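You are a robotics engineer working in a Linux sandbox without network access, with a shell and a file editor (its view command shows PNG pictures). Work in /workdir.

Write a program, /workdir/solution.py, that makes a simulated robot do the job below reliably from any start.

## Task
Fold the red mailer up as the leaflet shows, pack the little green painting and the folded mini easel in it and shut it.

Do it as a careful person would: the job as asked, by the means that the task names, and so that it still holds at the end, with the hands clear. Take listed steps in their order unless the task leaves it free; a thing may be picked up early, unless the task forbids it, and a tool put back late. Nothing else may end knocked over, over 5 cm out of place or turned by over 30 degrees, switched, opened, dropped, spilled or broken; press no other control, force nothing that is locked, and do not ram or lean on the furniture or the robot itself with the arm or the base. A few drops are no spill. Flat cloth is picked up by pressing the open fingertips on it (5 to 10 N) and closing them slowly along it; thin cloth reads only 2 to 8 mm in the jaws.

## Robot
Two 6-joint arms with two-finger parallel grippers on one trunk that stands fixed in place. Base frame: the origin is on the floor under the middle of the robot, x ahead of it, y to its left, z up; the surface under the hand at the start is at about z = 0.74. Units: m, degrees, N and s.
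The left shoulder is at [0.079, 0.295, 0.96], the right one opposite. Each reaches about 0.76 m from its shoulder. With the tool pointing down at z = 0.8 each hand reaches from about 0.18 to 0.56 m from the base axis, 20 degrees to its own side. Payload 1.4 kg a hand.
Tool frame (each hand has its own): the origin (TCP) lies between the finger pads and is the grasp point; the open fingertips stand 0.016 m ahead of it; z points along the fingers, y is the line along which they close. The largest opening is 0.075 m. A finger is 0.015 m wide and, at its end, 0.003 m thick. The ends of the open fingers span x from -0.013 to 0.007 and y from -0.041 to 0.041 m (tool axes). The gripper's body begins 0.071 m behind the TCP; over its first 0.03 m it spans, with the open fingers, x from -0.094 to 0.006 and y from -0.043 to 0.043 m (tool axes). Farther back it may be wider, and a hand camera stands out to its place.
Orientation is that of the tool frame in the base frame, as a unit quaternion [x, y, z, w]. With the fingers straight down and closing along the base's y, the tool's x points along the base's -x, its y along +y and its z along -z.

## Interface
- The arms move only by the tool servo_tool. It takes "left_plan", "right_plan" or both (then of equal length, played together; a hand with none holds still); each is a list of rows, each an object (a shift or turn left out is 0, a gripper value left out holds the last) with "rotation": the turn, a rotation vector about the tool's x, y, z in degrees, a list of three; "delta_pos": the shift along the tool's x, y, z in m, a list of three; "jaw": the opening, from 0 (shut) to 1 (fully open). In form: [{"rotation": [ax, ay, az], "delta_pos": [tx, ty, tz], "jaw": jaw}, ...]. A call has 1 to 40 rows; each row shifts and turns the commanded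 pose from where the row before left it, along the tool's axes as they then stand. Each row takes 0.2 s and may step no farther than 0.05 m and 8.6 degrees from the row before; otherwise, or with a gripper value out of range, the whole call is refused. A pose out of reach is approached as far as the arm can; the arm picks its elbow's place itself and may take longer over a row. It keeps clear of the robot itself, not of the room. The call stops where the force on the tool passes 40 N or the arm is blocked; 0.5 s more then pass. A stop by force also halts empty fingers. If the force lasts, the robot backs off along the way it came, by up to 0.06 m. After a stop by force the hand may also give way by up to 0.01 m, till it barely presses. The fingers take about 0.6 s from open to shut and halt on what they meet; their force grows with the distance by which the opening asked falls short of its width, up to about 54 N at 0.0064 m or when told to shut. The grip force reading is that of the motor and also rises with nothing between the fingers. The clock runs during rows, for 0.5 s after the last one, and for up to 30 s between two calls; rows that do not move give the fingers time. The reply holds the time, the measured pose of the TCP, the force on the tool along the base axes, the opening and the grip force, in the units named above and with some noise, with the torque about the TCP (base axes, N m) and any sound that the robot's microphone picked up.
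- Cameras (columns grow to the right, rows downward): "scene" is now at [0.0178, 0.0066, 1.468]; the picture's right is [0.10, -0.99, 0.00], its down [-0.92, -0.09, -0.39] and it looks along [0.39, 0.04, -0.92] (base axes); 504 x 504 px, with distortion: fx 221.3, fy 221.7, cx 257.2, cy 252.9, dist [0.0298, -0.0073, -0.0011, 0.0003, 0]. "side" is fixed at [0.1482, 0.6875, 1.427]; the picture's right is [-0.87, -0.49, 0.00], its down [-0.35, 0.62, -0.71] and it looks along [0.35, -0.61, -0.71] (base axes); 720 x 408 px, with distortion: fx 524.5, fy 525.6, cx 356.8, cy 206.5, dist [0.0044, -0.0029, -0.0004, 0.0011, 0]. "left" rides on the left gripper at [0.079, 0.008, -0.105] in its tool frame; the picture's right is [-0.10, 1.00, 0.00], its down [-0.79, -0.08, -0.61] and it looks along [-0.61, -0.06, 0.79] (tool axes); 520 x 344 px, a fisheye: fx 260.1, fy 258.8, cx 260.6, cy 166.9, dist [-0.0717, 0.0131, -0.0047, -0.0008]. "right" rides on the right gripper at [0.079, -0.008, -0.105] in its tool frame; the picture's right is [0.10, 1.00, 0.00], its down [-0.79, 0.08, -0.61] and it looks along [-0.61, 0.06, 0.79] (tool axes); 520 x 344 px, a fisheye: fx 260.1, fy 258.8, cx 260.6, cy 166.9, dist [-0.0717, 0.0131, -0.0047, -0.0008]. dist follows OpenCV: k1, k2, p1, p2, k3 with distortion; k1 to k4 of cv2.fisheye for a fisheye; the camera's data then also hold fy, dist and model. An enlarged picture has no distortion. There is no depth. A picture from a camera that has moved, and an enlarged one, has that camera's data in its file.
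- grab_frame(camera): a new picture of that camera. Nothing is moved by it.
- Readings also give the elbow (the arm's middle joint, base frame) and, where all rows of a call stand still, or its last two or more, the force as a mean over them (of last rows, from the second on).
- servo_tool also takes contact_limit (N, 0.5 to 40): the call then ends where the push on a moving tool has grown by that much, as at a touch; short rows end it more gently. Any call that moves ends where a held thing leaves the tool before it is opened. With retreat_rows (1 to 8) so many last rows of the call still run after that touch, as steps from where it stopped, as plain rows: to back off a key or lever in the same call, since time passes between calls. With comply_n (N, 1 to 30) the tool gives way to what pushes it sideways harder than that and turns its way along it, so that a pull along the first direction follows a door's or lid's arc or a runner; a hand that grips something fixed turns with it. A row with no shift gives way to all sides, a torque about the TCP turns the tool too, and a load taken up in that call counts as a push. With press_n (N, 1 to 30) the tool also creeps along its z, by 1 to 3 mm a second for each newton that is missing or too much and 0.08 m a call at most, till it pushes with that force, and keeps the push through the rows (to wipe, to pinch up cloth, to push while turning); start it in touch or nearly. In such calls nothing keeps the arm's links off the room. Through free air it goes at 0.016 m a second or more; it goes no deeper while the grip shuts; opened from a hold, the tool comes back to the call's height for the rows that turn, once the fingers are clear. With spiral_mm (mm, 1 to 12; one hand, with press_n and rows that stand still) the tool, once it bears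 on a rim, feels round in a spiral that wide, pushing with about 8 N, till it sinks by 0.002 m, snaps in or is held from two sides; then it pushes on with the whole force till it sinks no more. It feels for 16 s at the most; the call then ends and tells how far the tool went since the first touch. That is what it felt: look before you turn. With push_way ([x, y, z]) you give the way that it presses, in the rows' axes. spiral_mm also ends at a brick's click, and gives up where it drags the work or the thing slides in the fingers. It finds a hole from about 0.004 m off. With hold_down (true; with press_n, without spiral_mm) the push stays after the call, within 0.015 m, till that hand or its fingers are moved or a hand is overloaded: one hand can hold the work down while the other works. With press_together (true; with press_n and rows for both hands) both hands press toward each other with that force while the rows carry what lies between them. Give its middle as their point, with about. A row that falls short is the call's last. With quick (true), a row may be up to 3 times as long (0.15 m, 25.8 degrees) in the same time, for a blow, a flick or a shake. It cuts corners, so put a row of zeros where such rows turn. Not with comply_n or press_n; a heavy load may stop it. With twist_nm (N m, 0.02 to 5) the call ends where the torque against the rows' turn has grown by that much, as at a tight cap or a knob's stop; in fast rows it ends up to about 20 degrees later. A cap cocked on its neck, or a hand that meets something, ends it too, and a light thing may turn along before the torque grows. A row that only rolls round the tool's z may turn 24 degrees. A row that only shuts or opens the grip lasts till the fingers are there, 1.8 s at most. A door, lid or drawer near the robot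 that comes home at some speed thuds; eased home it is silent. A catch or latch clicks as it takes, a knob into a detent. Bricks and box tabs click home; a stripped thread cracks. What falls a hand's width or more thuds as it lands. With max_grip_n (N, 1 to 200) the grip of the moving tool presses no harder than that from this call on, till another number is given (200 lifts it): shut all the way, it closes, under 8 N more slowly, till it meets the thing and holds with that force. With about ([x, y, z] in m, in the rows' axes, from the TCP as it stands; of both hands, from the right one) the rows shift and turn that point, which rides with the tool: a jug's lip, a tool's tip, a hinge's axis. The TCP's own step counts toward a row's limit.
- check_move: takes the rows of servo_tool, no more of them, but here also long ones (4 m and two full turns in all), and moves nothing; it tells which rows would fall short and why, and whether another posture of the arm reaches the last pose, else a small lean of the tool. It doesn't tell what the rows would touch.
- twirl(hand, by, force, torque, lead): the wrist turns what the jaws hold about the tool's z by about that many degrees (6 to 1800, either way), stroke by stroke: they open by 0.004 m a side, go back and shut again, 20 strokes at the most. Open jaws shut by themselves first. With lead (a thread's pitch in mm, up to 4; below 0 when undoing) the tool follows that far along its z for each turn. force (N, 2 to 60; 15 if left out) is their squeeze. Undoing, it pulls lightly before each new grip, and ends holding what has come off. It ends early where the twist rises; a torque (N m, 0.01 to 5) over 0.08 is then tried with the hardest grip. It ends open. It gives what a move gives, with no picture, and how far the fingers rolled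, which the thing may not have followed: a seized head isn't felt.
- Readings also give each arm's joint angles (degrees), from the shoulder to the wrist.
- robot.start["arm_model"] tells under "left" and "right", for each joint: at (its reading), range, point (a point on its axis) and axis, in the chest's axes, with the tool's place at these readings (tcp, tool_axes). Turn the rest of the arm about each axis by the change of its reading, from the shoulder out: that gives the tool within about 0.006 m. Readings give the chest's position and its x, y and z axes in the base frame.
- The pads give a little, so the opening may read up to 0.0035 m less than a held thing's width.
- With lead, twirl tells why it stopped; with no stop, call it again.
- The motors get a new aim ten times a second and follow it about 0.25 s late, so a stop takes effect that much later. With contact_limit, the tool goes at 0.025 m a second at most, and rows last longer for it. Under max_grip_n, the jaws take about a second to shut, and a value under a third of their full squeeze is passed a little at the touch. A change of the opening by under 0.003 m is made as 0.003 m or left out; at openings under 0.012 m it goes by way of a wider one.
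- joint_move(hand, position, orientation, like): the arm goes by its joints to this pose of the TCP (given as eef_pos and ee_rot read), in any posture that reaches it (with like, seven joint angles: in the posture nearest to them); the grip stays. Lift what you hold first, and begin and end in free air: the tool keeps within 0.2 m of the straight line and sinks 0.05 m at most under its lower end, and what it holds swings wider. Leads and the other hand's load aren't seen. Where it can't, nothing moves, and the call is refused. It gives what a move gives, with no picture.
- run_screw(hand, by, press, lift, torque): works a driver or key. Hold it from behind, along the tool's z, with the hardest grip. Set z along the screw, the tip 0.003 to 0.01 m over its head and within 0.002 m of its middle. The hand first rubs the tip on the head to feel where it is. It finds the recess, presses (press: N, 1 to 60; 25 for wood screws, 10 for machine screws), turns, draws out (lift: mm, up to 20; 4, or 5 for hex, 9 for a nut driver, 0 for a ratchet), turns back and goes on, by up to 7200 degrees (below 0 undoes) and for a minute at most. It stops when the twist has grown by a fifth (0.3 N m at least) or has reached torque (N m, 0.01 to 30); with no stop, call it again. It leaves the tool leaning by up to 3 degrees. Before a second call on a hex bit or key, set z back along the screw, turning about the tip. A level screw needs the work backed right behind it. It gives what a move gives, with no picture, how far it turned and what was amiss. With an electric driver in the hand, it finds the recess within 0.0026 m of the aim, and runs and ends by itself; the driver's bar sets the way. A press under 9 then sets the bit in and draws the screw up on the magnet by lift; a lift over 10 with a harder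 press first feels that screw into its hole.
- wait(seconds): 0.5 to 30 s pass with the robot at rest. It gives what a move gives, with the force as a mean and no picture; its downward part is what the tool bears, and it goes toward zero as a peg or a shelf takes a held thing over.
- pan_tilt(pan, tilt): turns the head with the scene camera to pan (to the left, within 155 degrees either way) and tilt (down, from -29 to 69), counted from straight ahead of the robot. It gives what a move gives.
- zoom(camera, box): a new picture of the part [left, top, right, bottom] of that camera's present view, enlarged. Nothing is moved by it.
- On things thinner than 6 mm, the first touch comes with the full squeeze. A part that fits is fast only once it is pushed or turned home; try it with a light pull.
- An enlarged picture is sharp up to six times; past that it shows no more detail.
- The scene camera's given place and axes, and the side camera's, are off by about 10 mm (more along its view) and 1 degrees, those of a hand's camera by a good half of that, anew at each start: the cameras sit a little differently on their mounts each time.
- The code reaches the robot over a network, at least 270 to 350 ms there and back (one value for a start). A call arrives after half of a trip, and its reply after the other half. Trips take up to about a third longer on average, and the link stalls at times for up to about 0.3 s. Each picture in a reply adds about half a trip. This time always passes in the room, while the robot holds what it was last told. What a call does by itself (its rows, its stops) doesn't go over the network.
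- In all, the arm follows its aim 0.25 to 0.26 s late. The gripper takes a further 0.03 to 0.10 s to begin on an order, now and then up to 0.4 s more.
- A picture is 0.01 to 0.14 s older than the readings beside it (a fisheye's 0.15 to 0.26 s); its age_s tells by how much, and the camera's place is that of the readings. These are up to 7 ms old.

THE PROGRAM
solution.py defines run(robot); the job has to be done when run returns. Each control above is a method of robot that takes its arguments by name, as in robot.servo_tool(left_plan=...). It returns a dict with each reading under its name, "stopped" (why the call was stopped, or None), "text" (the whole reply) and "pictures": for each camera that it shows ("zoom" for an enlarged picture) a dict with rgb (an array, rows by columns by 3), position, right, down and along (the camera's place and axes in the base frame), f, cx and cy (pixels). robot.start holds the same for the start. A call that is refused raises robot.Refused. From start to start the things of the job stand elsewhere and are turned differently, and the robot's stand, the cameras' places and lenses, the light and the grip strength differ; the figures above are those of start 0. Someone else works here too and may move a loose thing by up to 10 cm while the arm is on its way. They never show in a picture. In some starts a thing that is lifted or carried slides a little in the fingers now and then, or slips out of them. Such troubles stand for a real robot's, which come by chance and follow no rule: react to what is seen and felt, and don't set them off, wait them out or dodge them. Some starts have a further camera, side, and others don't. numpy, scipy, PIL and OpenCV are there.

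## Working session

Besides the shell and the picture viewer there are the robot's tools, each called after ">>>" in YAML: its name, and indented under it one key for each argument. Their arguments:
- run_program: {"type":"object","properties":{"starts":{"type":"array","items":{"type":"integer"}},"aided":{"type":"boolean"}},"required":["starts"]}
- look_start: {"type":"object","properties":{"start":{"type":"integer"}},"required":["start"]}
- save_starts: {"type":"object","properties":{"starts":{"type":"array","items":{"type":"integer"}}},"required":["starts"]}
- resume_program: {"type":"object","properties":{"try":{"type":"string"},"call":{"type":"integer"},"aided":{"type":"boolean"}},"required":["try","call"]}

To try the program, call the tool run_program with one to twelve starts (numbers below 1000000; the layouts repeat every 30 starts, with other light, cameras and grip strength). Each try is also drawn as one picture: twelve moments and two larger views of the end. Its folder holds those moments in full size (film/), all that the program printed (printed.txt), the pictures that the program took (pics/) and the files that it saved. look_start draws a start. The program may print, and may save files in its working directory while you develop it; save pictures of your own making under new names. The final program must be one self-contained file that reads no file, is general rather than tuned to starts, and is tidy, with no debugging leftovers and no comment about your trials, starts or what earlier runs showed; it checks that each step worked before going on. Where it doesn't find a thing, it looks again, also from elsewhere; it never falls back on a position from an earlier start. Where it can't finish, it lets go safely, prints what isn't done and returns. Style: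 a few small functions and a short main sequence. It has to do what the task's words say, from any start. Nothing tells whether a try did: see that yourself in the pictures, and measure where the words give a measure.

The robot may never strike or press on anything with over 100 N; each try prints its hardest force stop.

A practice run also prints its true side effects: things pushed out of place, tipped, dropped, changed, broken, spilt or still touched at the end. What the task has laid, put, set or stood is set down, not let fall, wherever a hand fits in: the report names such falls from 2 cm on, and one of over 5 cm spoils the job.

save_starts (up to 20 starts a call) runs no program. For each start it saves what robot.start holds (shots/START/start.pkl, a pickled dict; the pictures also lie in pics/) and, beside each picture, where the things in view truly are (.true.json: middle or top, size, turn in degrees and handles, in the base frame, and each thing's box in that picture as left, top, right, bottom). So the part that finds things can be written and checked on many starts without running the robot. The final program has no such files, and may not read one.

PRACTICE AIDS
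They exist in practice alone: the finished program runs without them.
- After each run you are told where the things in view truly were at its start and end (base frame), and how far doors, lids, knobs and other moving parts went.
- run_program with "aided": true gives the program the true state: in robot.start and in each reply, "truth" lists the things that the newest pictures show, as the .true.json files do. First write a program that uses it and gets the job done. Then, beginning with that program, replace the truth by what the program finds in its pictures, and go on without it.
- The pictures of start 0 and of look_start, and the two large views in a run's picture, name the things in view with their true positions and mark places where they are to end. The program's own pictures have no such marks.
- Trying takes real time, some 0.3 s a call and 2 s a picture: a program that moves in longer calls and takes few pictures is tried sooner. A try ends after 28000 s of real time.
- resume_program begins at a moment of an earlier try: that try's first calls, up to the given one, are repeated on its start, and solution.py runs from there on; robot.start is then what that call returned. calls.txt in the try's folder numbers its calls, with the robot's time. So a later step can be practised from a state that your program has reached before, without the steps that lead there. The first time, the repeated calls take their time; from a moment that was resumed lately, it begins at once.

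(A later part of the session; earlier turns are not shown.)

>>> run_program:
  starts: [44,31,47,34,40,35]
  aided: true

```text
start 44: the program crashed; ended at 543 s after 228 calls; force stops 0; side effects: none; picture: runs/091_start44/film.png
truly, at the start (base frame, m): red mailer middle [0.397, 0.016, 0.741], turned -98.0 degrees; little green painting middle [0.405, -0.271, 0.748], turned 179.0 degrees; red mailer inside top [0.401, 0.016, 0.743], turned -98.0 degrees; folded mini easel middle [0.51, -0.235, 0.749], turned -61.0 degrees; red mailer front wall middle [0.312, 0.029, 0.741], turned to 0.0 degrees (shut 90.0, open 0.0); red mailer left front ear middle [0.329, 0.137, 0.741], turned to -0.0 degrees (shut 90.0, open 0.0); red mailer right front ear middle [0.297, -0.08, 0.741], turned to -0.0 degrees (shut 90.0, open 0.0); red mailer left outer wall middle [0.414, 0.133, 0.741], turned to -0.0 degrees (shut 90.0, open 0.0); red mailer right outer wall middle [0.38, -0.1, 0.741], turned to -0.0 degrees (shut 90.0, open 0.0); red mailer left wall top middle [0.419, 0.166, 0.741], turned to 0.0 degrees (shut 90.0, open 0.0); red mailer right wall top middle [0.375, -0.133, 0.741], turned to 0.0 degrees (shut 90.0, open 0.0); red mailer back wall middle [0.482, 0.004, 0.741], turned to -0.0 degrees (shut 90.0, open 0.0); red mailer left inner wall middle [0.423, 0.198, 0.741], turned to 0.0 degrees (shut 90.0, open 0.0); red mailer right inner wall middle [0.37, -0.165, 0.741], turned to 0.0 degrees (shut 90.0, open 0.0); red mailer left back ear middle [0.496, 0.113, 0.741], turned to 0.0 degrees (shut 90.0, open 0.0); red mailer right back ear middle [0.465, -0.104, 0.741], turned to 0.0 degrees (shut 90.0, open 0.0)
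truly, at the end (base frame, m): red mailer middle [0.416, 0.021, 0.741], turned -91.0 degrees; little green painting middle [0.411, -0.468, 0.748], turned 63.0 degrees; red mailer inside top [0.42, 0.02, 0.743], turned -91.0 degrees; folded mini easel middle [0.413, -0.387, 0.749], turned -104.0 degrees; catch beaker middle [0.335, 0.315, 0.775], turned -90.0 degrees; thumb nut middle [0.431, 0.315, 0.757], turned -90.0 degrees; red mailer left inner wall middle [0.421, 0.203, 0.749], turned to 11.0 degrees (shut 90.0, open 0.0); red mailer right inner wall middle [0.412, -0.162, 0.748], turned to 9.9 degrees (shut 90.0, open 0.0); thumb nut middle [0.483, 0.315, 0.757], turned -90.0 degrees; red mailer left wall top middle [0.42, 0.171, 0.742], turned to 2.4 degrees (shut 90.0, open 0.0); red mailer right wall top middle [0.412, -0.13, 0.742], turned to 2.2 degrees (shut 90.0, open 0.0); spacer tube middle [0.529, 0.315, 0.787], turned -90.0 degrees; red mailer left outer wall middle [0.419, 0.139, 0.742], turned to 0.0 degrees (shut 90.0, open 0.0); red mailer right outer wall middle [0.413, -0.097, 0.742], turned to 0.0 degrees (shut 90.0, open 0.0); red mailer right front ear middle [0.329, -0.062, 0.766], turned to 90.3 degrees (shut 90.0, open 0.0); red mailer left front ear middle [0.334, 0.107, 0.766], turned to 90.6 degrees (shut 90.0, open 0.0)
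truly, parts that move: red mailer front wall turns from 90 (shut) to 0 (open) degrees: 0 at the start, 0 to 0.1 on the way, 0 at the end; red mailer left front ear turns from 90 (shut) to 0 (open) degrees: -0 at the start, -0 to 172 on the way, 90.6 at the end; red mailer right front ear turns from 90 (shut) to 0 (open) degrees: -0 at the start, -0 to 172 on the way, 90.3 at the end; red mailer left outer wall turns from 90 (shut) to 0 (open) degrees: -0 at the start, -0 to 0.1 on the way, 0 at the end; red mailer right outer wall turns from 90 (shut) to 0 (open) degrees: -0 at the start, -0 to -0 on the way, 0 at the end; red mailer left wall top turns from 90 (shut) to 0 (open) degrees: 0 at the start, 0 to 16.5 on the way, 2.4 at the end; red mailer right wall top turns from 90 (shut) to 0 (open) degrees: 0 at the start, 0 to 16.5 on the way, 2.2 at the end; red mailer back wall turns from 90 (shut) to 0 (open) degrees: -0 at the start, -0 to 85.4 on the way, 37 at the end
#1 look 0 -0 y0    | g 75 75 f 2 3
#2 look 0 0 y-0    | g 75 75 f 5 4
painting gap 51.7 short 0.0 f 5.2 down 51.7 [-2.7  1.7  9.1] [-5.   2.  -2.1]
easel gap 47.5 short 23.0 f 1.4 down 47.5 [-0.5  1.7  9.7] [-6.3  0.4 -1.9]
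#3 look -0 -0 y0    | g 75 75 f 10 2
r8:23 #4 look -4 14 y4    | g 75 75 f 11 1
l8:16 #5 look 2 -11 y2    | g 75 75 f 2 11
#6 look -0 0 y-0    | g 75 75 f 0 0
#7 look 0 0 y0    | g 75 75 f 5 4
#8 look 3 3 y0  rfe=91  | g 0 0 f 12 33
#9 look -4 4 y-0  lfe=90  | g 0 0 f 30 13
#10 look 2 3 y0  rbe=90  | g 0 0 f 15 29
#11 look -4 6 y0  lbe=90  | g 0 0 f 28 16
#12 look 0 -0 y0  ri=13  | g 0 0 f 11 26
#13 look -0 -0 y0  li=15  | g 0 0 f 27 9
#14 look 0 -0 y-0  back=36  | g 0 0 f 10 28
Traceback (most recent call last):
  File "solution.py", line 1512, in run
    stage(rig)
    ~~~~~^^^^^
  File "solution.py", line 1635, in g
    def g(rig,*a): save(rig,f.__name__);return f(rig,*a)
                                               ~^^^^^^^^
  File "solution.py", line 1496, in fold_tray
    attempt(rig, crease_wall, rig.right, end)
    ~~~~~~~^^^^^^^^^^^^^^^^^^^^^^^^^^^^^^^^^^
  File "solution.py", line 1470, in attempt
    return step(rig, *args)
  File "solution.py", line 1635, in g
    def g(rig,*a): save(rig,f.__name__);return f(rig,*a)
                   ~~~~^^^^^^^^^^^^^^^^
  File "solution.py", line 1573, in save
    pickle.dump(({k:v for k,v in vars(rig).items() if k not in('robot','left','right','arms')},[dict(vars(a),goal=vars(a.goal)) for a in rig.arms]),open('/workdir/tmp/s2_%s_%s.pkl'%(r['t'],r['right_eef_pos'][0]),'wb'));open('saved.txt','a').write('SAVED %s %s\n'%(tag,r['t']))
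    ~~~~~~~~~~~^^^^^^^^^^^^^^^^^^^^^^^^^^^^^^^^^^^^^^^^^^^^^^^^^^^^^^^^^^^^^^^^^^^^^^^^^^^^^^^^^^^^^^^^^^^^^^^^^^^^^^^^^^^^^^^^^^^^^^^^^^^^^^^^^^^^^^^^^^^^^^^^^^^^^^^^^^^^^^^^^^^^^^^^^^^^^^^^^^^^^^^^^^^^^^^^^^^^^^^^^^^
_pickle.PicklingError: Can't pickle <class '<run_path>.Arm'>: import of module '<run_path>' failed

start 31: the program crashed; ended at 632 s after 268 calls; force stops 0; side effects: none; picture: runs/091_start31/film.png
truly, at the start (base frame, m): red mailer middle [0.3, 0.062, 0.741], turned -66.0 degrees; little green painting middle [0.33, -0.217, 0.748], turned 172.0 degrees; red mailer inside top [0.303, 0.064, 0.743], turned -66.0 degrees; folded mini easel middle [0.509, -0.091, 0.749], turned 114.0 degrees; red mailer back wall middle [0.378, 0.098, 0.741], turned to -0.0 degrees (shut 90.0, open 0.0); red mailer left outer wall middle [0.251, 0.17, 0.741], turned to -0.0 degrees (shut 90.0, open 0.0); red mailer left back ear middle [0.331, 0.197, 0.741], turned to 0.0 degrees (shut 90.0, open 0.0); red mailer left wall top middle [0.237, 0.2, 0.741], turned to 0.0 degrees (shut 90.0, open 0.0); red mailer front wall middle [0.222, 0.027, 0.741], turned to 0.0 degrees (shut 90.0, open 0.0); red mailer left front ear middle [0.177, 0.127, 0.741], turned to -0.0 degrees (shut 90.0, open 0.0); red mailer left inner wall middle [0.224, 0.229, 0.741], turned to 0.0 degrees (shut 90.0, open 0.0); red mailer lid middle [0.455, 0.133, 0.741], turned to -0.0 degrees (shut 90.0, open 0.0); red mailer left lid wing middle [0.415, 0.223, 0.741], turned to 0.0 degrees (shut 90.0, open 0.0); red mailer right back ear middle [0.422, -0.003, 0.741], turned to 0.0 degrees (shut 90.0, open 0.0); red mailer right outer wall middle [0.349, -0.045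, 0.741], turned to -0.0 degrees (shut 90.0, open 0.0); red mailer right front ear middle [0.268, -0.073, 0.741], turned to -0.0 degrees (shut 90.0, open 0.0)
truly, at the end (base frame, m): red mailer middle [0.39, 0.004, 0.741], turned -91.0 degrees; little green painting middle [0.399, -0.474, 0.748], turned 63.0 degrees; red mailer inside top [0.394, 0.003, 0.743], turned -91.0 degrees; folded mini easel middle [0.4, -0.381, 0.749], turned 76.0 degrees; red mailer right inner wall middle [0.388, -0.179, 0.749], turned to 11.1 degrees (shut 90.0, open 0.0); red mailer left inner wall middle [0.393, 0.186, 0.748], turned to 10.9 degrees (shut 90.0, open 0.0); red mailer right wall top middle [0.389, -0.147, 0.742], turned to 2.0 degrees (shut 90.0, open 0.0); red mailer left wall top middle [0.392, 0.154, 0.742], turned to 2.1 degrees (shut 90.0, open 0.0); red mailer right outer wall middle [0.389, -0.114, 0.742], turned to 0.2 degrees (shut 90.0, open 0.0); thumb nut middle [0.381, 0.365, 0.757], turned -90.0 degrees; catch beaker middle [0.285, 0.365, 0.775], turned -90.0 degrees; red mailer left outer wall middle [0.392, 0.121, 0.742], turned to 0.1 degrees (shut 90.0, open 0.0); red mailer right front ear middle [0.305, -0.08, 0.766], turned to 90.4 degrees (shut 90.0, open 0.0); red mailer left front ear middle [0.307, 0.089, 0.766], turned to 90.8 degrees (shut 90.0, open 0.0); red mailer right back ear middle [0.454, -0.082, 0.778], turned to 90.9 degrees (shut 90.0, open 0.0); spacer tube middle [0.479, 0.365, 0.787], turned -90.0 degrees
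truly, parts that move: red mailer back wall turns from 90 (shut) to 0 (open) degrees: -0 at the start, -0 to 85.9 on the way, 35.8 at the end; red mailer left outer wall turns from 90 (shut) to 0 (open) degrees: -0 at the start, -0.1 to 0.1 on the way, 0.1 at the end; red mailer left back ear turns from 90 (shut) to 0 (open) degrees: 0 at the start, 0 to 172 on the way, 91 at the end; red mailer left wall top turns from 90 (shut) to 0 (open) degrees: 0 at the start, -0.2 to 16.4 on the way, 2.1 at the end; red mailer front wall turns from 90 (shut) to 0 (open) degrees: 0 at the start, 0 to 0.1 on the way, 0.1 at the end; red mailer left front ear turns from 90 (shut) to 0 (open) degrees: -0 at the start, -0 to 172 on the way, 90.8 at the end; red mailer left inner wall turns from 90 (shut) to 0 (open) degrees: 0 at the start, 0 to 31.3 on the way, 10.9 at the end; red mailer lid turns from 90 (shut) to 0 (open) degrees: -0 at the start, -9.3 to 0.1 on the way, -1.1 at the end
#1 look 0 0 y-0    | g 75 75 f 3 3
#2 look -0 0 y-0    | g 75 75 f 4 5
painting gap 52.1 short 0.0 f 2.2 down 51.7 [-3.2  2.9 10.8] [-4.9  2.5 -1.7]
easel gap 47.1 short -23.0 f 2.5 down 47.1 [-4.5  2.4 11.2] [-2.9  0.7 -2.7]
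#3 look 0 -0 y-0    | g 75 75 f 13 3
r8:129 #4 look 86 42 y-0 *   | g 75 75 f 13 1
l8:66 #5 look 2 12 y-4    | g 75 75 f 2 10
r8:55 #6 look -11 -31 y-10    | g 75 75 f 9 1
l8:38 #7 look 0 9 y-3    | g 75 75 f 2 6
l8:25 #8 look 1 4 y-2    | g 75 74 f 1 4
l8:19 #9 look 1 2 y-1    | g 75 75 f 1 4
l10:17 #10 look -0 2 y-1    | g 75 75 f 1 6
l10:14 #11 look -1 8 y-3    | g 75 75 f 1 11
#12 look 0 0 y-0    | g 75 75 f 0 0
#13 look -0 0 y0    | g 75 75 f 4 4
#14 look 4 4 y0  rfe=90  | g 0 0 f 13 31
#15 look -3 3 y-0  lfe=92  | g 0 0 f 32 15
#16 look 2 4 y0  rbe=90  | g 0 0 f 17 29
#17 look -2 2 y0  lbe=90  | g 0 0 f 28 18
#18 look 0 0 y0  ri=13  | g 0 0 f 11 29
#19 look -0 0 y0  li=14  | g 0 0 f 29 10
#20 look 1 -2 y-1  back=34  | g 0 0 f 9 28
Traceback (most recent call last):
  File "solution.py", line 1512, in run
    stage(rig)
    ~~~~~^^^^^
  File "solution.py", line 1635, in g
    def g(rig,*a): save(rig,f.__name__);return f(rig,*a)
                                               ~^^^^^^^^
  File "solution.py", line 1496, in fold_tray
    attempt(rig, crease_wall, rig.right, end)
    ~~~~~~~^^^^^^^^^^^^^^^^^^^^^^^^^^^^^^^^^^
  File "solution.py", line 1470, in attempt
    return step(rig, *args)
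  File "solution.py", line 1635, in g
    def g(rig,*a): save(rig,f.__name__);return f(rig,*a)
                   ~~~~^^^^^^^^^^^^^^^^
  File "solution.py", line 1573, in save
    pickle.dump(({k:v for k,v in vars(rig).items() if k not in('robot','left','right','arms')},[dict(vars(a),goal=vars(a.goal)) for a in rig.arms]),open('/workdir/tmp/s2_%s_%s.pkl'%(r['t'],r['right_eef_pos'][0]),'wb'));open('saved.txt','a').write('SAVED %s %s\n'%(tag,r['t']))
    ~~~~~~~~~~~^^^^^^^^^^^^^^^^^^^^^^^^^^^^^^^^^^^^^^^^^^^^^^^^^^^^^^^^^^^^^^^^^^^^^^^^^^^^^^^^^^^^^^^^^^^^^^^^^^^^^^^^^^^^^^^^^^^^^^^^^^^^^^^^^^^^^^^^^^^^^^^^^^^^^^^^^^^^^^^^^^^^^^^^^^^^^^^^^^^^^^^^^^^^^^^^^^^^^^^^^^^
_pickle.PicklingError: Can't pickle <class '<run_path>.Arm'>: import of module '<run_path>' failed

start 47: the program crashed; ended at 685 s after 300 calls; force stops 2, the hardest at 45 N; side effects: none; picture: runs/091_start47/film.png
truly, at the start (base frame, m): red mailer middle [0.39, 0.097, 0.741], turned -169.0 degrees; little green painting middle [0.296, -0.206, 0.748], turned -31.0 degrees; red mailer inside top [0.391, 0.093, 0.743], turned -169.0 degrees; folded mini easel middle [0.437, -0.234, 0.749], turned 113.0 degrees; red mailer tuck flap middle [0.436, -0.15, 0.741], turned to -0.0 degrees (shut 90.0, open 0.0); red mailer right lid wing middle [0.324, -0.09, 0.741], turned to 0.0 degrees (shut 90.0, open 0.0); red mailer lid middle [0.421, -0.071, 0.741], turned to -0.0 degrees (shut 90.0, open 0.0); red mailer right outer wall middle [0.274, 0.075, 0.741], turned to -0.0 degrees (shut 90.0, open 0.0); red mailer right wall top middle [0.242, 0.069, 0.741], turned to -0.0 degrees (shut 90.0, open 0.0); red mailer right inner wall middle [0.21, 0.063, 0.741], turned to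 -0.0 degrees (shut 90.0, open 0.0); red mailer right front ear middle [0.267, 0.16, 0.741], turned to -0.0 degrees (shut 90.0, open 0.0); red mailer right back ear middle [0.298, -0.007, 0.741], turned to 0.0 degrees (shut 90.0, open 0.0); red mailer back wall middle [0.406, 0.012, 0.741], turned to -0.0 degrees (shut 90.0, open 0.0); red mailer front wall middle [0.374, 0.181, 0.741], turned to 0.0 degrees (shut 90.0, open 0.0); red mailer left lid wing middle [0.518, -0.053, 0.741], turned to 0.0 degrees (shut 90.0, open 0.0); red mailer left back ear middle [0.514, 0.034, 0.741], turned to 0.0 degrees (shut 90.0, open 0.0)
truly, at the end (base frame, m): red mailer middle [0.42, 0.014, 0.741], turned -94.0 degrees; little green painting middle [0.412, -0.478, 0.748], turned -119.0 degrees; red mailer inside top [0.424, 0.014, 0.743], turned -94.0 degrees; folded mini easel middle [0.415, -0.384, 0.749], turned 75.0 degrees; red mailer right inner wall middle [0.408, -0.166, 0.754], turned to 22.0 degrees (shut 90.0, open 0.0); red mailer left inner wall middle [0.433, 0.196, 0.748], turned to 9.8 degrees (shut 90.0, open 0.0); red mailer right wall top middle [0.41, -0.136, 0.742], turned to 2.7 degrees (shut 90.0, open 0.0); red mailer left wall top middle [0.431, 0.165, 0.742], turned to 2.6 degrees (shut 90.0, open 0.0); thumb nut middle [0.431, 0.365, 0.757], turned -90.0 degrees; catch beaker middle [0.335, 0.365, 0.775], turned -90.0 degrees; red mailer right outer wall middle [0.413, -0.103, 0.742], turned to 0.0 degrees (shut 90.0, open 0.0); red mailer left outer wall middle [0.428, 0.132, 0.742], turned to 0.0 degrees (shut 90.0, open 0.0); thumb nut middle [0.483, 0.365, 0.757], turned -90.0 degrees; red mailer right front ear middle [0.33, -0.064, 0.766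], turned to 90.6 degrees (shut 90.0, open 0.0); spacer tube middle [0.529, 0.365, 0.787], turned -90.0 degrees; red mailer left front ear middle [0.342, 0.104, 0.766], turned to 90.7 degrees (shut 90.0, open 0.0)
truly, parts that move: red mailer tuck flap turns from 90 (shut) to 0 (open) degrees: -0 at the start, -0.1 to 0.2 on the way, -0.1 at the end; red mailer right lid wing turns from 90 (shut) to 0 (open) degrees: 0 at the start, -0.1 to 0.2 on the way, 0.2 at the end; red mailer lid turns from 90 (shut) to 0 (open) degrees: -0 at the start, -10.1 to -0 on the way, -0.6 at the end; red mailer right outer wall turns from 90 (shut) to 0 (open) degrees: -0 at the start, -0.1 to 0.1 on the way, 0 at the end; red mailer right wall top turns from 90 (shut) to 0 (open) degrees: -0 at the start, -0.2 to 16 on the way, 2.7 at the end; red mailer right inner wall turns from 90 (shut) to 0 (open) degrees: -0 at the start, -0 to 50.2 on the way, 22 at the end; red mailer right front ear turns from 90 (shut) to 0 (open) degrees: -0 at the start, -0.1 to 172 on the way, 90.6 at the end; red mailer right back ear turns from 90 (shut) to 0 (open) degrees: 0 at the start, 0 to 172 on the way, 90.9 at the end
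 the commanded pose is now the measured one.
#4 look 0 0 y0    | g 75 75 f 9 2
painting gap 51.8 short 0.0 f 12.1 down 51.8 [-3.1  3.2 12.6] [-3.8  1.4 -1.4]
easel gap 47.2 short -23.0 f 3.4 down 47.2 [-2.9  1.9 10.1] [-5.4  0.4 -1.3]
#5 look -0 0 y-0    | g 73 75 f 23 1
r8:209 #6 look -37 37 y21 *   | g 75 75 f 14 1
r8:145 #7 look 48 35 y18 *   | g 75 75 f 12 2
l8:104 #8 look 22 -56 y19 *   | g 75 75 f 2 9
r8:72 #9 look -2 15 y4    | g 75 75 f 11 1
r8:54 #10 look 4 24 y10    | g 75 75 f 12 1
r8:20 #11 look 3 15 y4    | g 75 75 f 12 1
#12 look 0 -0 y-0    | g 75 75 f 0 0
#13 look -0 0 y-0    | g 75 75 f 5 4
#14 look 2 2 y-0  rfe=90  | g 0 0 f 16 31
#15 look -4 3 y-0  lfe=91  | g 0 0 f 32 16
#16 look 2 4 y-0  rbe=89  | g 0 0 f 20 24
#17 look -3 4 y0  lbe=90  | g 0 0 f 21 19
#18 look 0 0 y-0  ri=6  | g 0 0 f 11 28
Trying again: the mailer's right inner panel is not folded.
#19 look 0 -1 y0    | g 75 75 f 2 1
#20 look 0 0 y0  ri=21  | g 0 0 f 11 27
#21 look -0 0 y-0  li=12  | g 0 0 f 29 13
#22 look 0 0 y-0  back=37  | g 0 0 f 12 27
Traceback (most recent call last):
  File "solution.py", line 1512, in run
    stage(rig)
    ~~~~~^^^^^
  File "solution.py", line 1635, in g
    def g(rig,*a): save(rig,f.__name__);return f(rig,*a)
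                                               ~^^^^^^^^
  File "solution.py", line 1496, in fold_tray
    attempt(rig, crease_wall, rig.right, end)
    ~~~~~~~^^^^^^^^^^^^^^^^^^^^^^^^^^^^^^^^^^
  File "solution.py", line 1470, in attempt
    return step(rig, *args)
  File "solution.py", line 1635, in g
    def g(rig,*a): save(rig,f.__name__);return f(rig,*a)
                   ~~~~^^^^^^^^^^^^^^^^
  File "solution.py", line 1573, in save
    pickle.dump(({k:v for k,v in vars(rig).items() if k not in('robot','left','right','arms')},[dict(vars(a),goal=vars(a.goal)) for a in rig.arms]),open('/workdir/tmp/s2_%s_%s.pkl'%(r['t'],r['right_eef_pos'][0]),'wb'));open('saved.txt','a').write('SAVED %s %s\n'%(tag,r['t']))
    ~~~~~~~~~~~^^^^^^^^^^^^^^^^^^^^^^^^^^^^^^^^^^^^^^^^^^^^^^^^^^^^^^^^^^^^^^^^^^^^^^^^^^^^^^^^^^^^^^^^^^^^^^^^^^^^^^^^^^^^^^^^^^^^^^^^^^^^^^^^^^^^^^^^^^^^^^^^^^^^^^^^^^^^^^^^^^^^^^^^^^^^^^^^^^^^^^^^^^^^^^^^^^^^^^^^^^^
_pickle.PicklingError: Can't pickle <class '<run_path>.Arm'>: import of module '<run_path>' failed

start 34: the program crashed; ended at 599 s after 262 calls; force stops 1, the hardest at 40 N; side effects: none; picture: runs/091_start34/film.png
truly, at the start (base frame, m): red mailer middle [0.392, 0.179, 0.741], turned -72.0 degrees; little green painting middle [0.411, -0.176, 0.748], turned -127.0 degrees; red mailer inside top [0.396, 0.18, 0.743], turned -72.0 degrees; folded mini easel middle [0.686, -0.047, 0.749], turned -78.0 degrees; red mailer front wall middle [0.31, 0.152, 0.741], turned to 0.0 degrees (shut 90.0, open 0.0); red mailer left front ear middle [0.277, 0.257, 0.741], turned to -0.0 degrees (shut 90.0, open 0.0); red mailer left outer wall middle [0.355, 0.291, 0.741], turned to -0.0 degrees (shut 90.0, open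 0.0); red mailer back wall middle [0.474, 0.205, 0.741], turned to -0.0 degrees (shut 90.0, open 0.0); red mailer right front ear middle [0.345, 0.048, 0.741], turned to -0.0 degrees (shut 90.0, open 0.0); red mailer right outer wall middle [0.428, 0.067, 0.741], turned to -0.0 degrees (shut 90.0, open 0.0); red mailer left wall top middle [0.345, 0.322, 0.741], turned to 0.0 degrees (shut 90.0, open 0.0); red mailer left back ear middle [0.439, 0.309, 0.741], turned to 0.0 degrees (shut 90.0, open 0.0); red mailer right wall top middle [0.439, 0.035, 0.741], turned to 0.0 degrees (shut 90.0, open 0.0); red mailer right back ear middle [0.506, 0.1, 0.741], turned to 0.0 degrees (shut 90.0, open 0.0); red mailer left inner wall middle [0.335, 0.353, 0.741], turned to 0.0 degrees (shut 90.0, open 0.0); red mailer right inner wall middle [0.449, 0.005, 0.741], turned to 0.0 degrees (shut 90.0, open 0.0)
truly, at the end (base frame, m): red mailer middle [0.414, 0.003, 0.741], turned -90.0 degrees; little green painting middle [0.4, -0.48, 0.748], turned -119.0 degrees; red mailer inside top [0.418, 0.003, 0.743], turned -90.0 degrees; folded mini easel middle [0.402, -0.398, 0.749], turned -105.0 degrees; red mailer right inner wall middle [0.413, -0.18, 0.748], turned to 9.7 degrees (shut 90.0, open 0.0); red mailer left inner wall middle [0.415, 0.185, 0.748], turned to 9.7 degrees (shut 90.0, open 0.0); red mailer right wall top middle [0.413, -0.148, 0.742], turned to 2.6 degrees (shut 90.0, open 0.0); red mailer left wall top middle [0.415, 0.154, 0.742], turned to 1.8 degrees (shut 90.0, open 0.0); red mailer right outer wall middle [0.413, -0.115, 0.742], turned to 0.1 degrees (shut 90.0, open 0.0); red mailer left outer wall middle [0.415, 0.121, 0.742], turned to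 0.0 degrees (shut 90.0, open 0.0); red mailer right front ear middle [0.329, -0.081, 0.766], turned to 90.7 degrees (shut 90.0, open 0.0); red mailer left front ear middle [0.33, 0.088, 0.766], turned to 90.6 degrees (shut 90.0, open 0.0); red mailer right back ear middle [0.477, -0.082, 0.778], turned to 90.7 degrees (shut 90.0, open 0.0); red mailer left back ear middle [0.479, 0.087, 0.778], turned to 91.0 degrees (shut 90.0, open 0.0); red mailer right lid wing middle [0.562, -0.097, 0.81], turned to 0.1 degrees (shut 90.0, open 0.0); red mailer left lid wing middle [0.563, 0.101, 0.81], turned to 0.1 degrees (shut 90.0, open 0.0)
truly, parts that move: red mailer front wall turns from 90 (shut) to 0 (open) degrees: 0 at the start, 0 to 0.1 on the way, 0.1 at the end; red mailer left front ear turns from 90 (shut) to 0 (open) degrees: -0 at the start, -0 to 172 on the way, 90.6 at the end; red mailer left outer wall turns from 90 (shut) to 0 (open) degrees: -0 at the start, -0 to 0.2 on the way, 0 at the end; red mailer back wall turns from 90 (shut) to 0 (open) degrees: -0 at the start, -0 to 85.3 on the way, 36.7 at the end; red mailer right front ear turns from 90 (shut) to 0 (open) degrees: -0 at the start, -0 to 172 on the way, 90.7 at the end; red mailer right outer wall turns from 90 (shut) to 0 (open) degrees: -0 at the start, -0 to 0.1 on the way, 0.1 at the end; red mailer left wall top turns from 90 (shut) to 0 (open) degrees: 0 at the start, -0.2 to 16.1 on the way, 1.8 at the end; red mailer left back ear turns from 90 (shut) to 0 (open) degrees: 0 at the start, -0.1 to 172 on the way, 91 at the end
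the force on the tool passed its limit at 40 N (the readings are from after the stop); the commanded pose is now the measured one
Trying again: stopped in row 5 (right hand): the force on the tool passed its limit at 40 N (the readings are from after the stop); the commanded pose is now the measured one.
down 47.4 [-6.2  2.6 14.4] [-5.1  1.5 -1.4]
#3 look 0 0 y0    | g 73 75 f 16 3
easel gap 47.4 short 23.0 f 4.3 down 47.4 [-0.6 -0.1  5.4] [-5.2  0.3 -2.1]
#4 look 0 -0 y0    | g 75 75 f 8 1
l8:198 #5 look 97 -22 y-2 *   | g 75 75 f 2 13
l8:101 #6 look 81 -34 y-8 *   | g 75 75 f 2 14
l8:27 #7 look -7 20 y-5    | g 75 75 f 2 12
r8:15 #8 look -3 -8 y-3    | g 75 75 f 5 2
#9 look -0 -0 y0    | g 75 75 f 0 0
#10 look 0 0 y-0    | g 75 75 f 4 5
#11 look 3 3 y0  rfe=91  | g 0 0 f 12 32
#12 look -3 3 y-0  lfe=91  | g 0 0 f 32 14
#13 look 2 4 y-0  rbe=90  | g 0 0 f 14 26
#14 look -2 4 y0  lbe=90  | g 0 0 f 28 17
#15 look 0 -0 y0  ri=13  | g 0 0 f 11 27
#16 look -0 -0 y-0  li=12  | g 0 0 f 27 12
#17 look 1 -1 y-1  back=35  | g 0 0 f 11 30
Traceback (most recent call last):
  File "solution.py", line 1512, in run
    stage(rig)
    ~~~~~^^^^^
  File "solution.py", line 1635, in g
    def g(rig,*a): save(rig,f.__name__);return f(rig,*a)
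                                               ~^^^^^^^^
  File "solution.py", line 1496, in fold_tray
    attempt(rig, crease_wall, rig.right, end)
    ~~~~~~~^^^^^^^^^^^^^^^^^^^^^^^^^^^^^^^^^^
  File "solution.py", line 1470, in attempt
    return step(rig, *args)
  File "solution.py", line 1635, in g
    def g(rig,*a): save(rig,f.__name__);return f(rig,*a)
                   ~~~~^^^^^^^^^^^^^^^^
  File "solution.py", line 1573, in save
    pickle.dump(({k:v for k,v in vars(rig).items() if k not in('robot','left','right','arms')},[dict(vars(a),goal=vars(a.goal)) for a in rig.arms]),open('/workdir/tmp/s2_%s_%s.pkl'%(r['t'],r['right_eef_pos'][0]),'wb'));open('saved.txt','a').write('SAVED %s %s\n'%(tag,r['t']))
    ~~~~~~~~~~~^^^^^^^^^^^^^^^^^^^^^^^^^^^^^^^^^^^^^^^^^^^^^^^^^^^^^^^^^^^^^^^^^^^^^^^^^^^^^^^^^^^^^^^^^^^^^^^^^^^^^^^^^^^^^^^^^^^^^^^^^^^^^^^^^^^^^^^^^^^^^^^^^^^^^^^^^^^^^^^^^^^^^^^^^^^^^^^^^^^^^^^^^^^^^^^^^^^^^^^^^^^
_pickle.PicklingError: Can't pickle <class '<run_path>.Arm'>: import of module '<run_path>' failed

start 40: the program ran to its end; ended at 404 s after 183 calls; force stops 0; side effects: none; picture: runs/091_start40/film.png
truly, at the start (base frame, m): red mailer middle [0.473, 0.159, 0.741], turned -95.0 degrees; little green painting middle [0.449, -0.148, 0.748], turned 38.0 degrees; red mailer inside top [0.477, 0.159, 0.743], turned -95.0 degrees; folded mini easel middle [0.646, -0.089, 0.749], turned -153.0 degrees; catch beaker middle [0.485, 0.465, 0.775], turned -90.0 degrees; drain hopper middle [0.485, 0.69, 0.765], turned -90.0 degrees; red mailer left inner wall middle [0.487, 0.342, 0.741], turned to 0.0 degrees (shut 90.0, open 0.0); thumb nut middle [0.581, 0.465, 0.757], turned -90.0 degrees; red mailer left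 front ear middle [0.397, 0.275, 0.741], turned to -0.0 degrees (shut 90.0, open 0.0); red mailer left wall top middle [0.485, 0.31, 0.741], turned to 0.0 degrees (shut 90.0, open 0.0); red mailer left outer wall middle [0.482, 0.277, 0.741], turned to -0.0 degrees (shut 90.0, open 0.0); thumb nut middle [0.633, 0.465, 0.757], turned -90.0 degrees; peg board middle [0.655, 0.465, 0.753], turned -90.0 degrees; spacer tube middle [0.679, 0.465, 0.787], turned -90.0 degrees; red mailer left back ear middle [0.566, 0.262, 0.741], turned to 0.0 degrees (shut 90.0, open 0.0); red mailer front wall middle [0.387, 0.166, 0.741], turned to -0.0 degrees (shut 90.0, open 0.0)
truly, at the end (base frame, m): red mailer middle [0.484, 0.013, 0.742], turned -94.0 degrees; little green painting middle [0.448, -0.478, 0.748], turned 65.0 degrees; red mailer inside top [0.488, 0.013, 0.743], turned -94.0 degrees; folded mini easel middle [0.447, -0.405, 0.749], turned -123.0 degrees; catch beaker middle [0.485, 0.465, 0.775], turned -90.0 degrees; thumb nut middle [0.581, 0.465, 0.757], turned -90.0 degrees; red mailer left inner wall middle [0.495, 0.196, 0.742], turned to 0.3 degrees (shut 90.0, open 0.0); red mailer right inner wall middle [0.472, -0.17, 0.742], turned to 0.0 degrees (shut 90.0, open 0.0); drain hopper middle [0.485, 0.69, 0.765], turned -90.0 degrees; red mailer left front ear middle [0.404, 0.103, 0.766], turned to 90.5 degrees (shut 90.0, open 0.0); red mailer left wall top middle [0.493, 0.163, 0.742], turned to 0.2 degrees (shut 90.0, open 0.0); red mailer right wall top middle [0.474, -0.138, 0.742], turned to 0.0 degrees (shut 90.0, open 0.0); thumb nut middle [0.633, 0.465, 0.757], turned -90.0 degrees; red mailer right front ear middle [0.394, -0.066, 0.766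], turned to 90.7 degrees (shut 90.0, open 0.0); red mailer left outer wall middle [0.491, 0.131, 0.742], turned to 0.0 degrees (shut 90.0, open 0.0)
truly, parts that move: red mailer left inner wall turns from 90 (shut) to 0 (open) degrees: 0 at the start, 0 to 0.3 on the way, 0.3 at the end; red mailer left front ear turns from 90 (shut) to 0 (open) degrees: -0 at the start, -0 to 172 on the way, 90.5 at the end; red mailer left wall top turns from 90 (shut) to 0 (open) degrees: 0 at the start, -0.2 to 0.3 on the way, 0.2 at the end; red mailer left outer wall turns from 90 (shut) to 0 (open) degrees: -0 at the start, -0 to -0 on the way, 0 at the end; red mailer left back ear turns from 90 (shut) to 0 (open) degrees: 0 at the start, 0 to 0.1 on the way, 0.1 at the end; red mailer front wall turns from 90 (shut) to 0 (open) degrees: -0 at the start, -0.1 to -0 on the way, -0 at the end; red mailer right inner wall turns from 90 (shut) to 0 (open) degrees: 0 at the start, 0 to 0 on the way, 0 at the end; red mailer right wall top turns from 90 (shut) to 0 (open) degrees: 0 at the start, 0 to 0.1 on the way, 0 at the end
#1 look 0 0 y0    | g 75 75 f 2 2
#2 look 0 -0 y0    | g 75 75 f 5 4
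painting gap 51.8 short -0.0 f 7.9 down 51.8 [-4.5  3.3 12.6] [-4.7  2.3 -2.7]
easel gap 0.0 short 23.0 f 6.7 Trying again: the easel is not in the hand.
#3 look -0 0 y-0    | g 75 75 f 18 2
easel gap 50.4 short 34.0 f 1.6 down 50.4 [-1.9  0.1  5.9] [-3.3  1.7 -1. ]
#4 look 0 -0 y0    | g 75 75 f 10 1
l8:147 #5 look 111 17 y-1 *   | g 75 75 f 2 12
l8:36 #6 look 34 0 y2    | g 75 75 f 2 12
#7 look -0 0 y-0    | g 75 75 f 0 0
#8 look 0 -0 y0    | g 75 75 f 4 4
#9 look 2 3 y-0  rfe=91  | g 0 0 f 11 31
#10 look -2 2 y0  lfe=90  | g 0 0 f 28 12
#11 look 0 0 y0    | g 75 75 f 2 2
Trying again: the mailer lies out of reach.
#12 look -0 -1 y-0    | g 75 75 f 2 2
#13 look 0 0 y0    | g 75 75 f 2 1
Trying again: the mailer lies out of reach.
#14 look 0 0 y0    | g 75 75 f 1 1
#15 look 0 0 y0    | g 75 75 f 1 1
Not done: folding the mailer, packing the painting and the easel, shutting the lid, because the mailer lies out of reach.

start 35: the program crashed; ended at 599 s after 257 calls; force stops 1, the hardest at 40 N; side effects: none; picture: runs/091_start35/film.png
truly, at the start (base frame, m): red mailer middle [0.384, 0.215, 0.741], turned -75.0 degrees; little green painting middle [0.294, -0.011, 0.748], turned -44.0 degrees; red mailer inside top [0.388, 0.216, 0.743], turned -75.0 degrees; folded mini easel middle [0.467, -0.094, 0.749], turned -11.0 degrees; red mailer left front ear middle [0.274, 0.299, 0.741], turned to -0.0 degrees (shut 90.0, open 0.0); red mailer front wall middle [0.302, 0.192, 0.741], turned to 0.0 degrees (shut 90.0, open 0.0); red mailer left outer wall middle [0.353, 0.329, 0.741], turned to -0.0 degrees (shut 90.0, open 0.0); red mailer left wall top middle [0.344, 0.361, 0.741], turned to 0.0 degrees (shut 90.0, open 0.0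); red mailer left inner wall middle [0.336, 0.392, 0.741], turned to 0.0 degrees (shut 90.0, open 0.0); catch beaker middle [0.285, 0.465, 0.775], turned -90.0 degrees; red mailer left back ear middle [0.437, 0.344, 0.741], turned to 0.0 degrees (shut 90.0, open 0.0); red mailer back wall middle [0.468, 0.238, 0.741], turned to -0.0 degrees (shut 90.0, open 0.0); red mailer right front ear middle [0.332, 0.087, 0.741], turned to -0.0 degrees (shut 90.0, open 0.0); thumb nut middle [0.381, 0.465, 0.757], turned -90.0 degrees; red mailer right outer wall middle [0.416, 0.101, 0.741], turned to -0.0 degrees (shut 90.0, open 0.0); thumb nut middle [0.433, 0.465, 0.757], turned -90.0 degrees
truly, at the end (base frame, m): red mailer middle [0.419, 0.013, 0.741], turned -91.0 degrees; little green painting middle [0.415, -0.474, 0.748], turned -117.0 degrees; red mailer inside top [0.423, 0.012, 0.743], turned -91.0 degrees; folded mini easel middle [0.411, -0.386, 0.749], turned -104.0 degrees; red mailer right inner wall middle [0.417, -0.17, 0.749], turned to 9.9 degrees (shut 90.0, open 0.0); red mailer left inner wall middle [0.422, 0.195, 0.749], turned to 10.9 degrees (shut 90.0, open 0.0); red mailer right wall top middle [0.417, -0.138, 0.742], turned to 3.0 degrees (shut 90.0, open 0.0); red mailer left wall top middle [0.421, 0.163, 0.742], turned to 1.7 degrees (shut 90.0, open 0.0); red mailer right outer wall middle [0.418, -0.105, 0.742], turned to 0.2 degrees (shut 90.0, open 0.0); red mailer left outer wall middle [0.421, 0.13, 0.742], turned to 0.5 degrees (shut 90.0, open 0.0); red mailer left front ear middle [0.336, 0.098, 0.767], turned to 90.4 degrees (shut 90.0, open 0.0); red mailer right front ear middle [0.334, -0.071, 0.767], turned to 90.4 degrees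 (shut 90.0, open 0.0); red mailer right back ear middle [0.483, -0.073, 0.778], turned to 90.8 degrees (shut 90.0, open 0.0); red mailer left back ear middle [0.485, 0.096, 0.778], turned to 90.7 degrees (shut 90.0, open 0.0); red mailer right lid wing middle [0.568, -0.088, 0.808], turned to 0.1 degrees (shut 90.0, open 0.0); red mailer left lid wing middle [0.571, 0.109, 0.808], turned to 0.1 degrees (shut 90.0, open 0.0)
truly, parts that move: red mailer left front ear turns from 90 (shut) to 0 (open) degrees: -0 at the start, -0 to 172 on the way, 90.4 at the end; red mailer front wall turns from 90 (shut) to 0 (open) degrees: 0 at the start, 0 to 0.3 on the way, 0.3 at the end; red mailer left outer wall turns from 90 (shut) to 0 (open) degrees: -0 at the start, -0 to 0.5 on the way, 0.5 at the end; red mailer left wall top turns from 90 (shut) to 0 (open) degrees: 0 at the start, -0.1 to 15.9 on the way, 1.7 at the end; red mailer left inner wall turns from 90 (shut) to 0 (open) degrees: 0 at the start, -0.1 to 31.1 on the way, 10.9 at the end; red mailer left back ear turns from 90 (shut) to 0 (open) degrees: 0 at the start, -0.1 to 172 on the way, 90.7 at the end; red mailer back wall turns from 90 (shut) to 0 (open) degrees: -0 at the start, -0 to 83.9 on the way, 35.9 at the end; red mailer right front ear turns from 90 (shut) to 0 (open) degrees: -0 at the start, -0 to 172 on the way, 90.4 at the end
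#1 look -0 -0 y-0    | g 75 75 f 2 3
#2 look 0 0 y0    | g 75 75 f 5 5
painting gap 51.6 short 0.0 f 2.5 down 51.4 [-6.1  3.2 18. ] [-0.9 -0.6  2.4]
easel gap 47.5 short 23.0 f 0.5 down 47.5 [-5.3  1.5 12.2] [-5.3  0.7 -2.1]
#3 look -0 -0 y-0    | g 75 75 f 24 2
l8:221 #4 look 88 -1 y-1 *   | g 75 75 f 2 15
r8:135 #5 look 51 -7 y1    | g 75 75 f 10 2
r8:89 #6 look 50 -6 y1    | g 75 75 f 6 1
l8:53 #7 look 18 7 y-11    | g 75 75 f 2 16
r8:18 #8 look -1 -10 y-3    | g 75 75 f 7 2
#9 look 0 -0 y-0    | g 75 75 f 0 0
#10 look -0 0 y0    | g 75 75 f 4 4
#11 look 3 3 y0  rfe=91  | g 0 0 f 12 33
#12 look -3 2 y-0  lfe=90  | g 0 0 f 30 15
#13 look 3 5 y-0  rbe=90  | g 0 0 f 15 28
#14 look -1 3 y0  lbe=90  | g 0 0 f 26 14
#15 look 0 0 y-0  ri=14  | g 0 0 f 10 28
#16 look -0 -0 y0    | g 75 75 f 2 2
r8:23 #17 look -3 -15 y-2    | g 75 75 f 10 2
#18 look -0 0 y-0  li=13  | g 0 0 f 27 11
#19 look 1 -2 y-2  back=35  | g 0 0 f 11 26
Traceback (most recent call last):
  File "solution.py", line 1512, in run
    stage(rig)
    ~~~~~^^^^^
  File "solution.py", line 1635, in g
    def g(rig,*a): save(rig,f.__name__);return f(rig,*a)
                                               ~^^^^^^^^
  File "solution.py", line 1496, in fold_tray
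    attempt(rig, crease_wall, rig.right, end)
    ~~~~~~~^^^^^^^^^^^^^^^^^^^^^^^^^^^^^^^^^^
  File "solution.py", line 1470, in attempt
    return step(rig, *args)
  File "solution.py", line 1635, in g
    def g(rig,*a): save(rig,f.__name__);return f(rig,*a)
                   ~~~~^^^^^^^^^^^^^^^^
  File "solution.py", line 1573, in save
    pickle.dump(({k:v for k,v in vars(rig).items() if k not in('robot','left','right','arms')},[dict(vars(a),goal=vars(a.goal)) for a in rig.arms]),open('/workdir/tmp/s2_%s_%s.pkl'%(r['t'],r['right_eef_pos'][0]),'wb'));open('saved.txt','a').write('SAVED %s %s\n'%(tag,r['t']))
    ~~~~~~~~~~~^^^^^^^^^^^^^^^^^^^^^^^^^^^^^^^^^^^^^^^^^^^^^^^^^^^^^^^^^^^^^^^^^^^^^^^^^^^^^^^^^^^^^^^^^^^^^^^^^^^^^^^^^^^^^^^^^^^^^^^^^^^^^^^^^^^^^^^^^^^^^^^^^^^^^^^^^^^^^^^^^^^^^^^^^^^^^^^^^^^^^^^^^^^^^^^^^^^^^^^^^^^
_pickle.PicklingError: Can't pickle <class '<run_path>.Arm'>: import of module '<run_path>' failed
```

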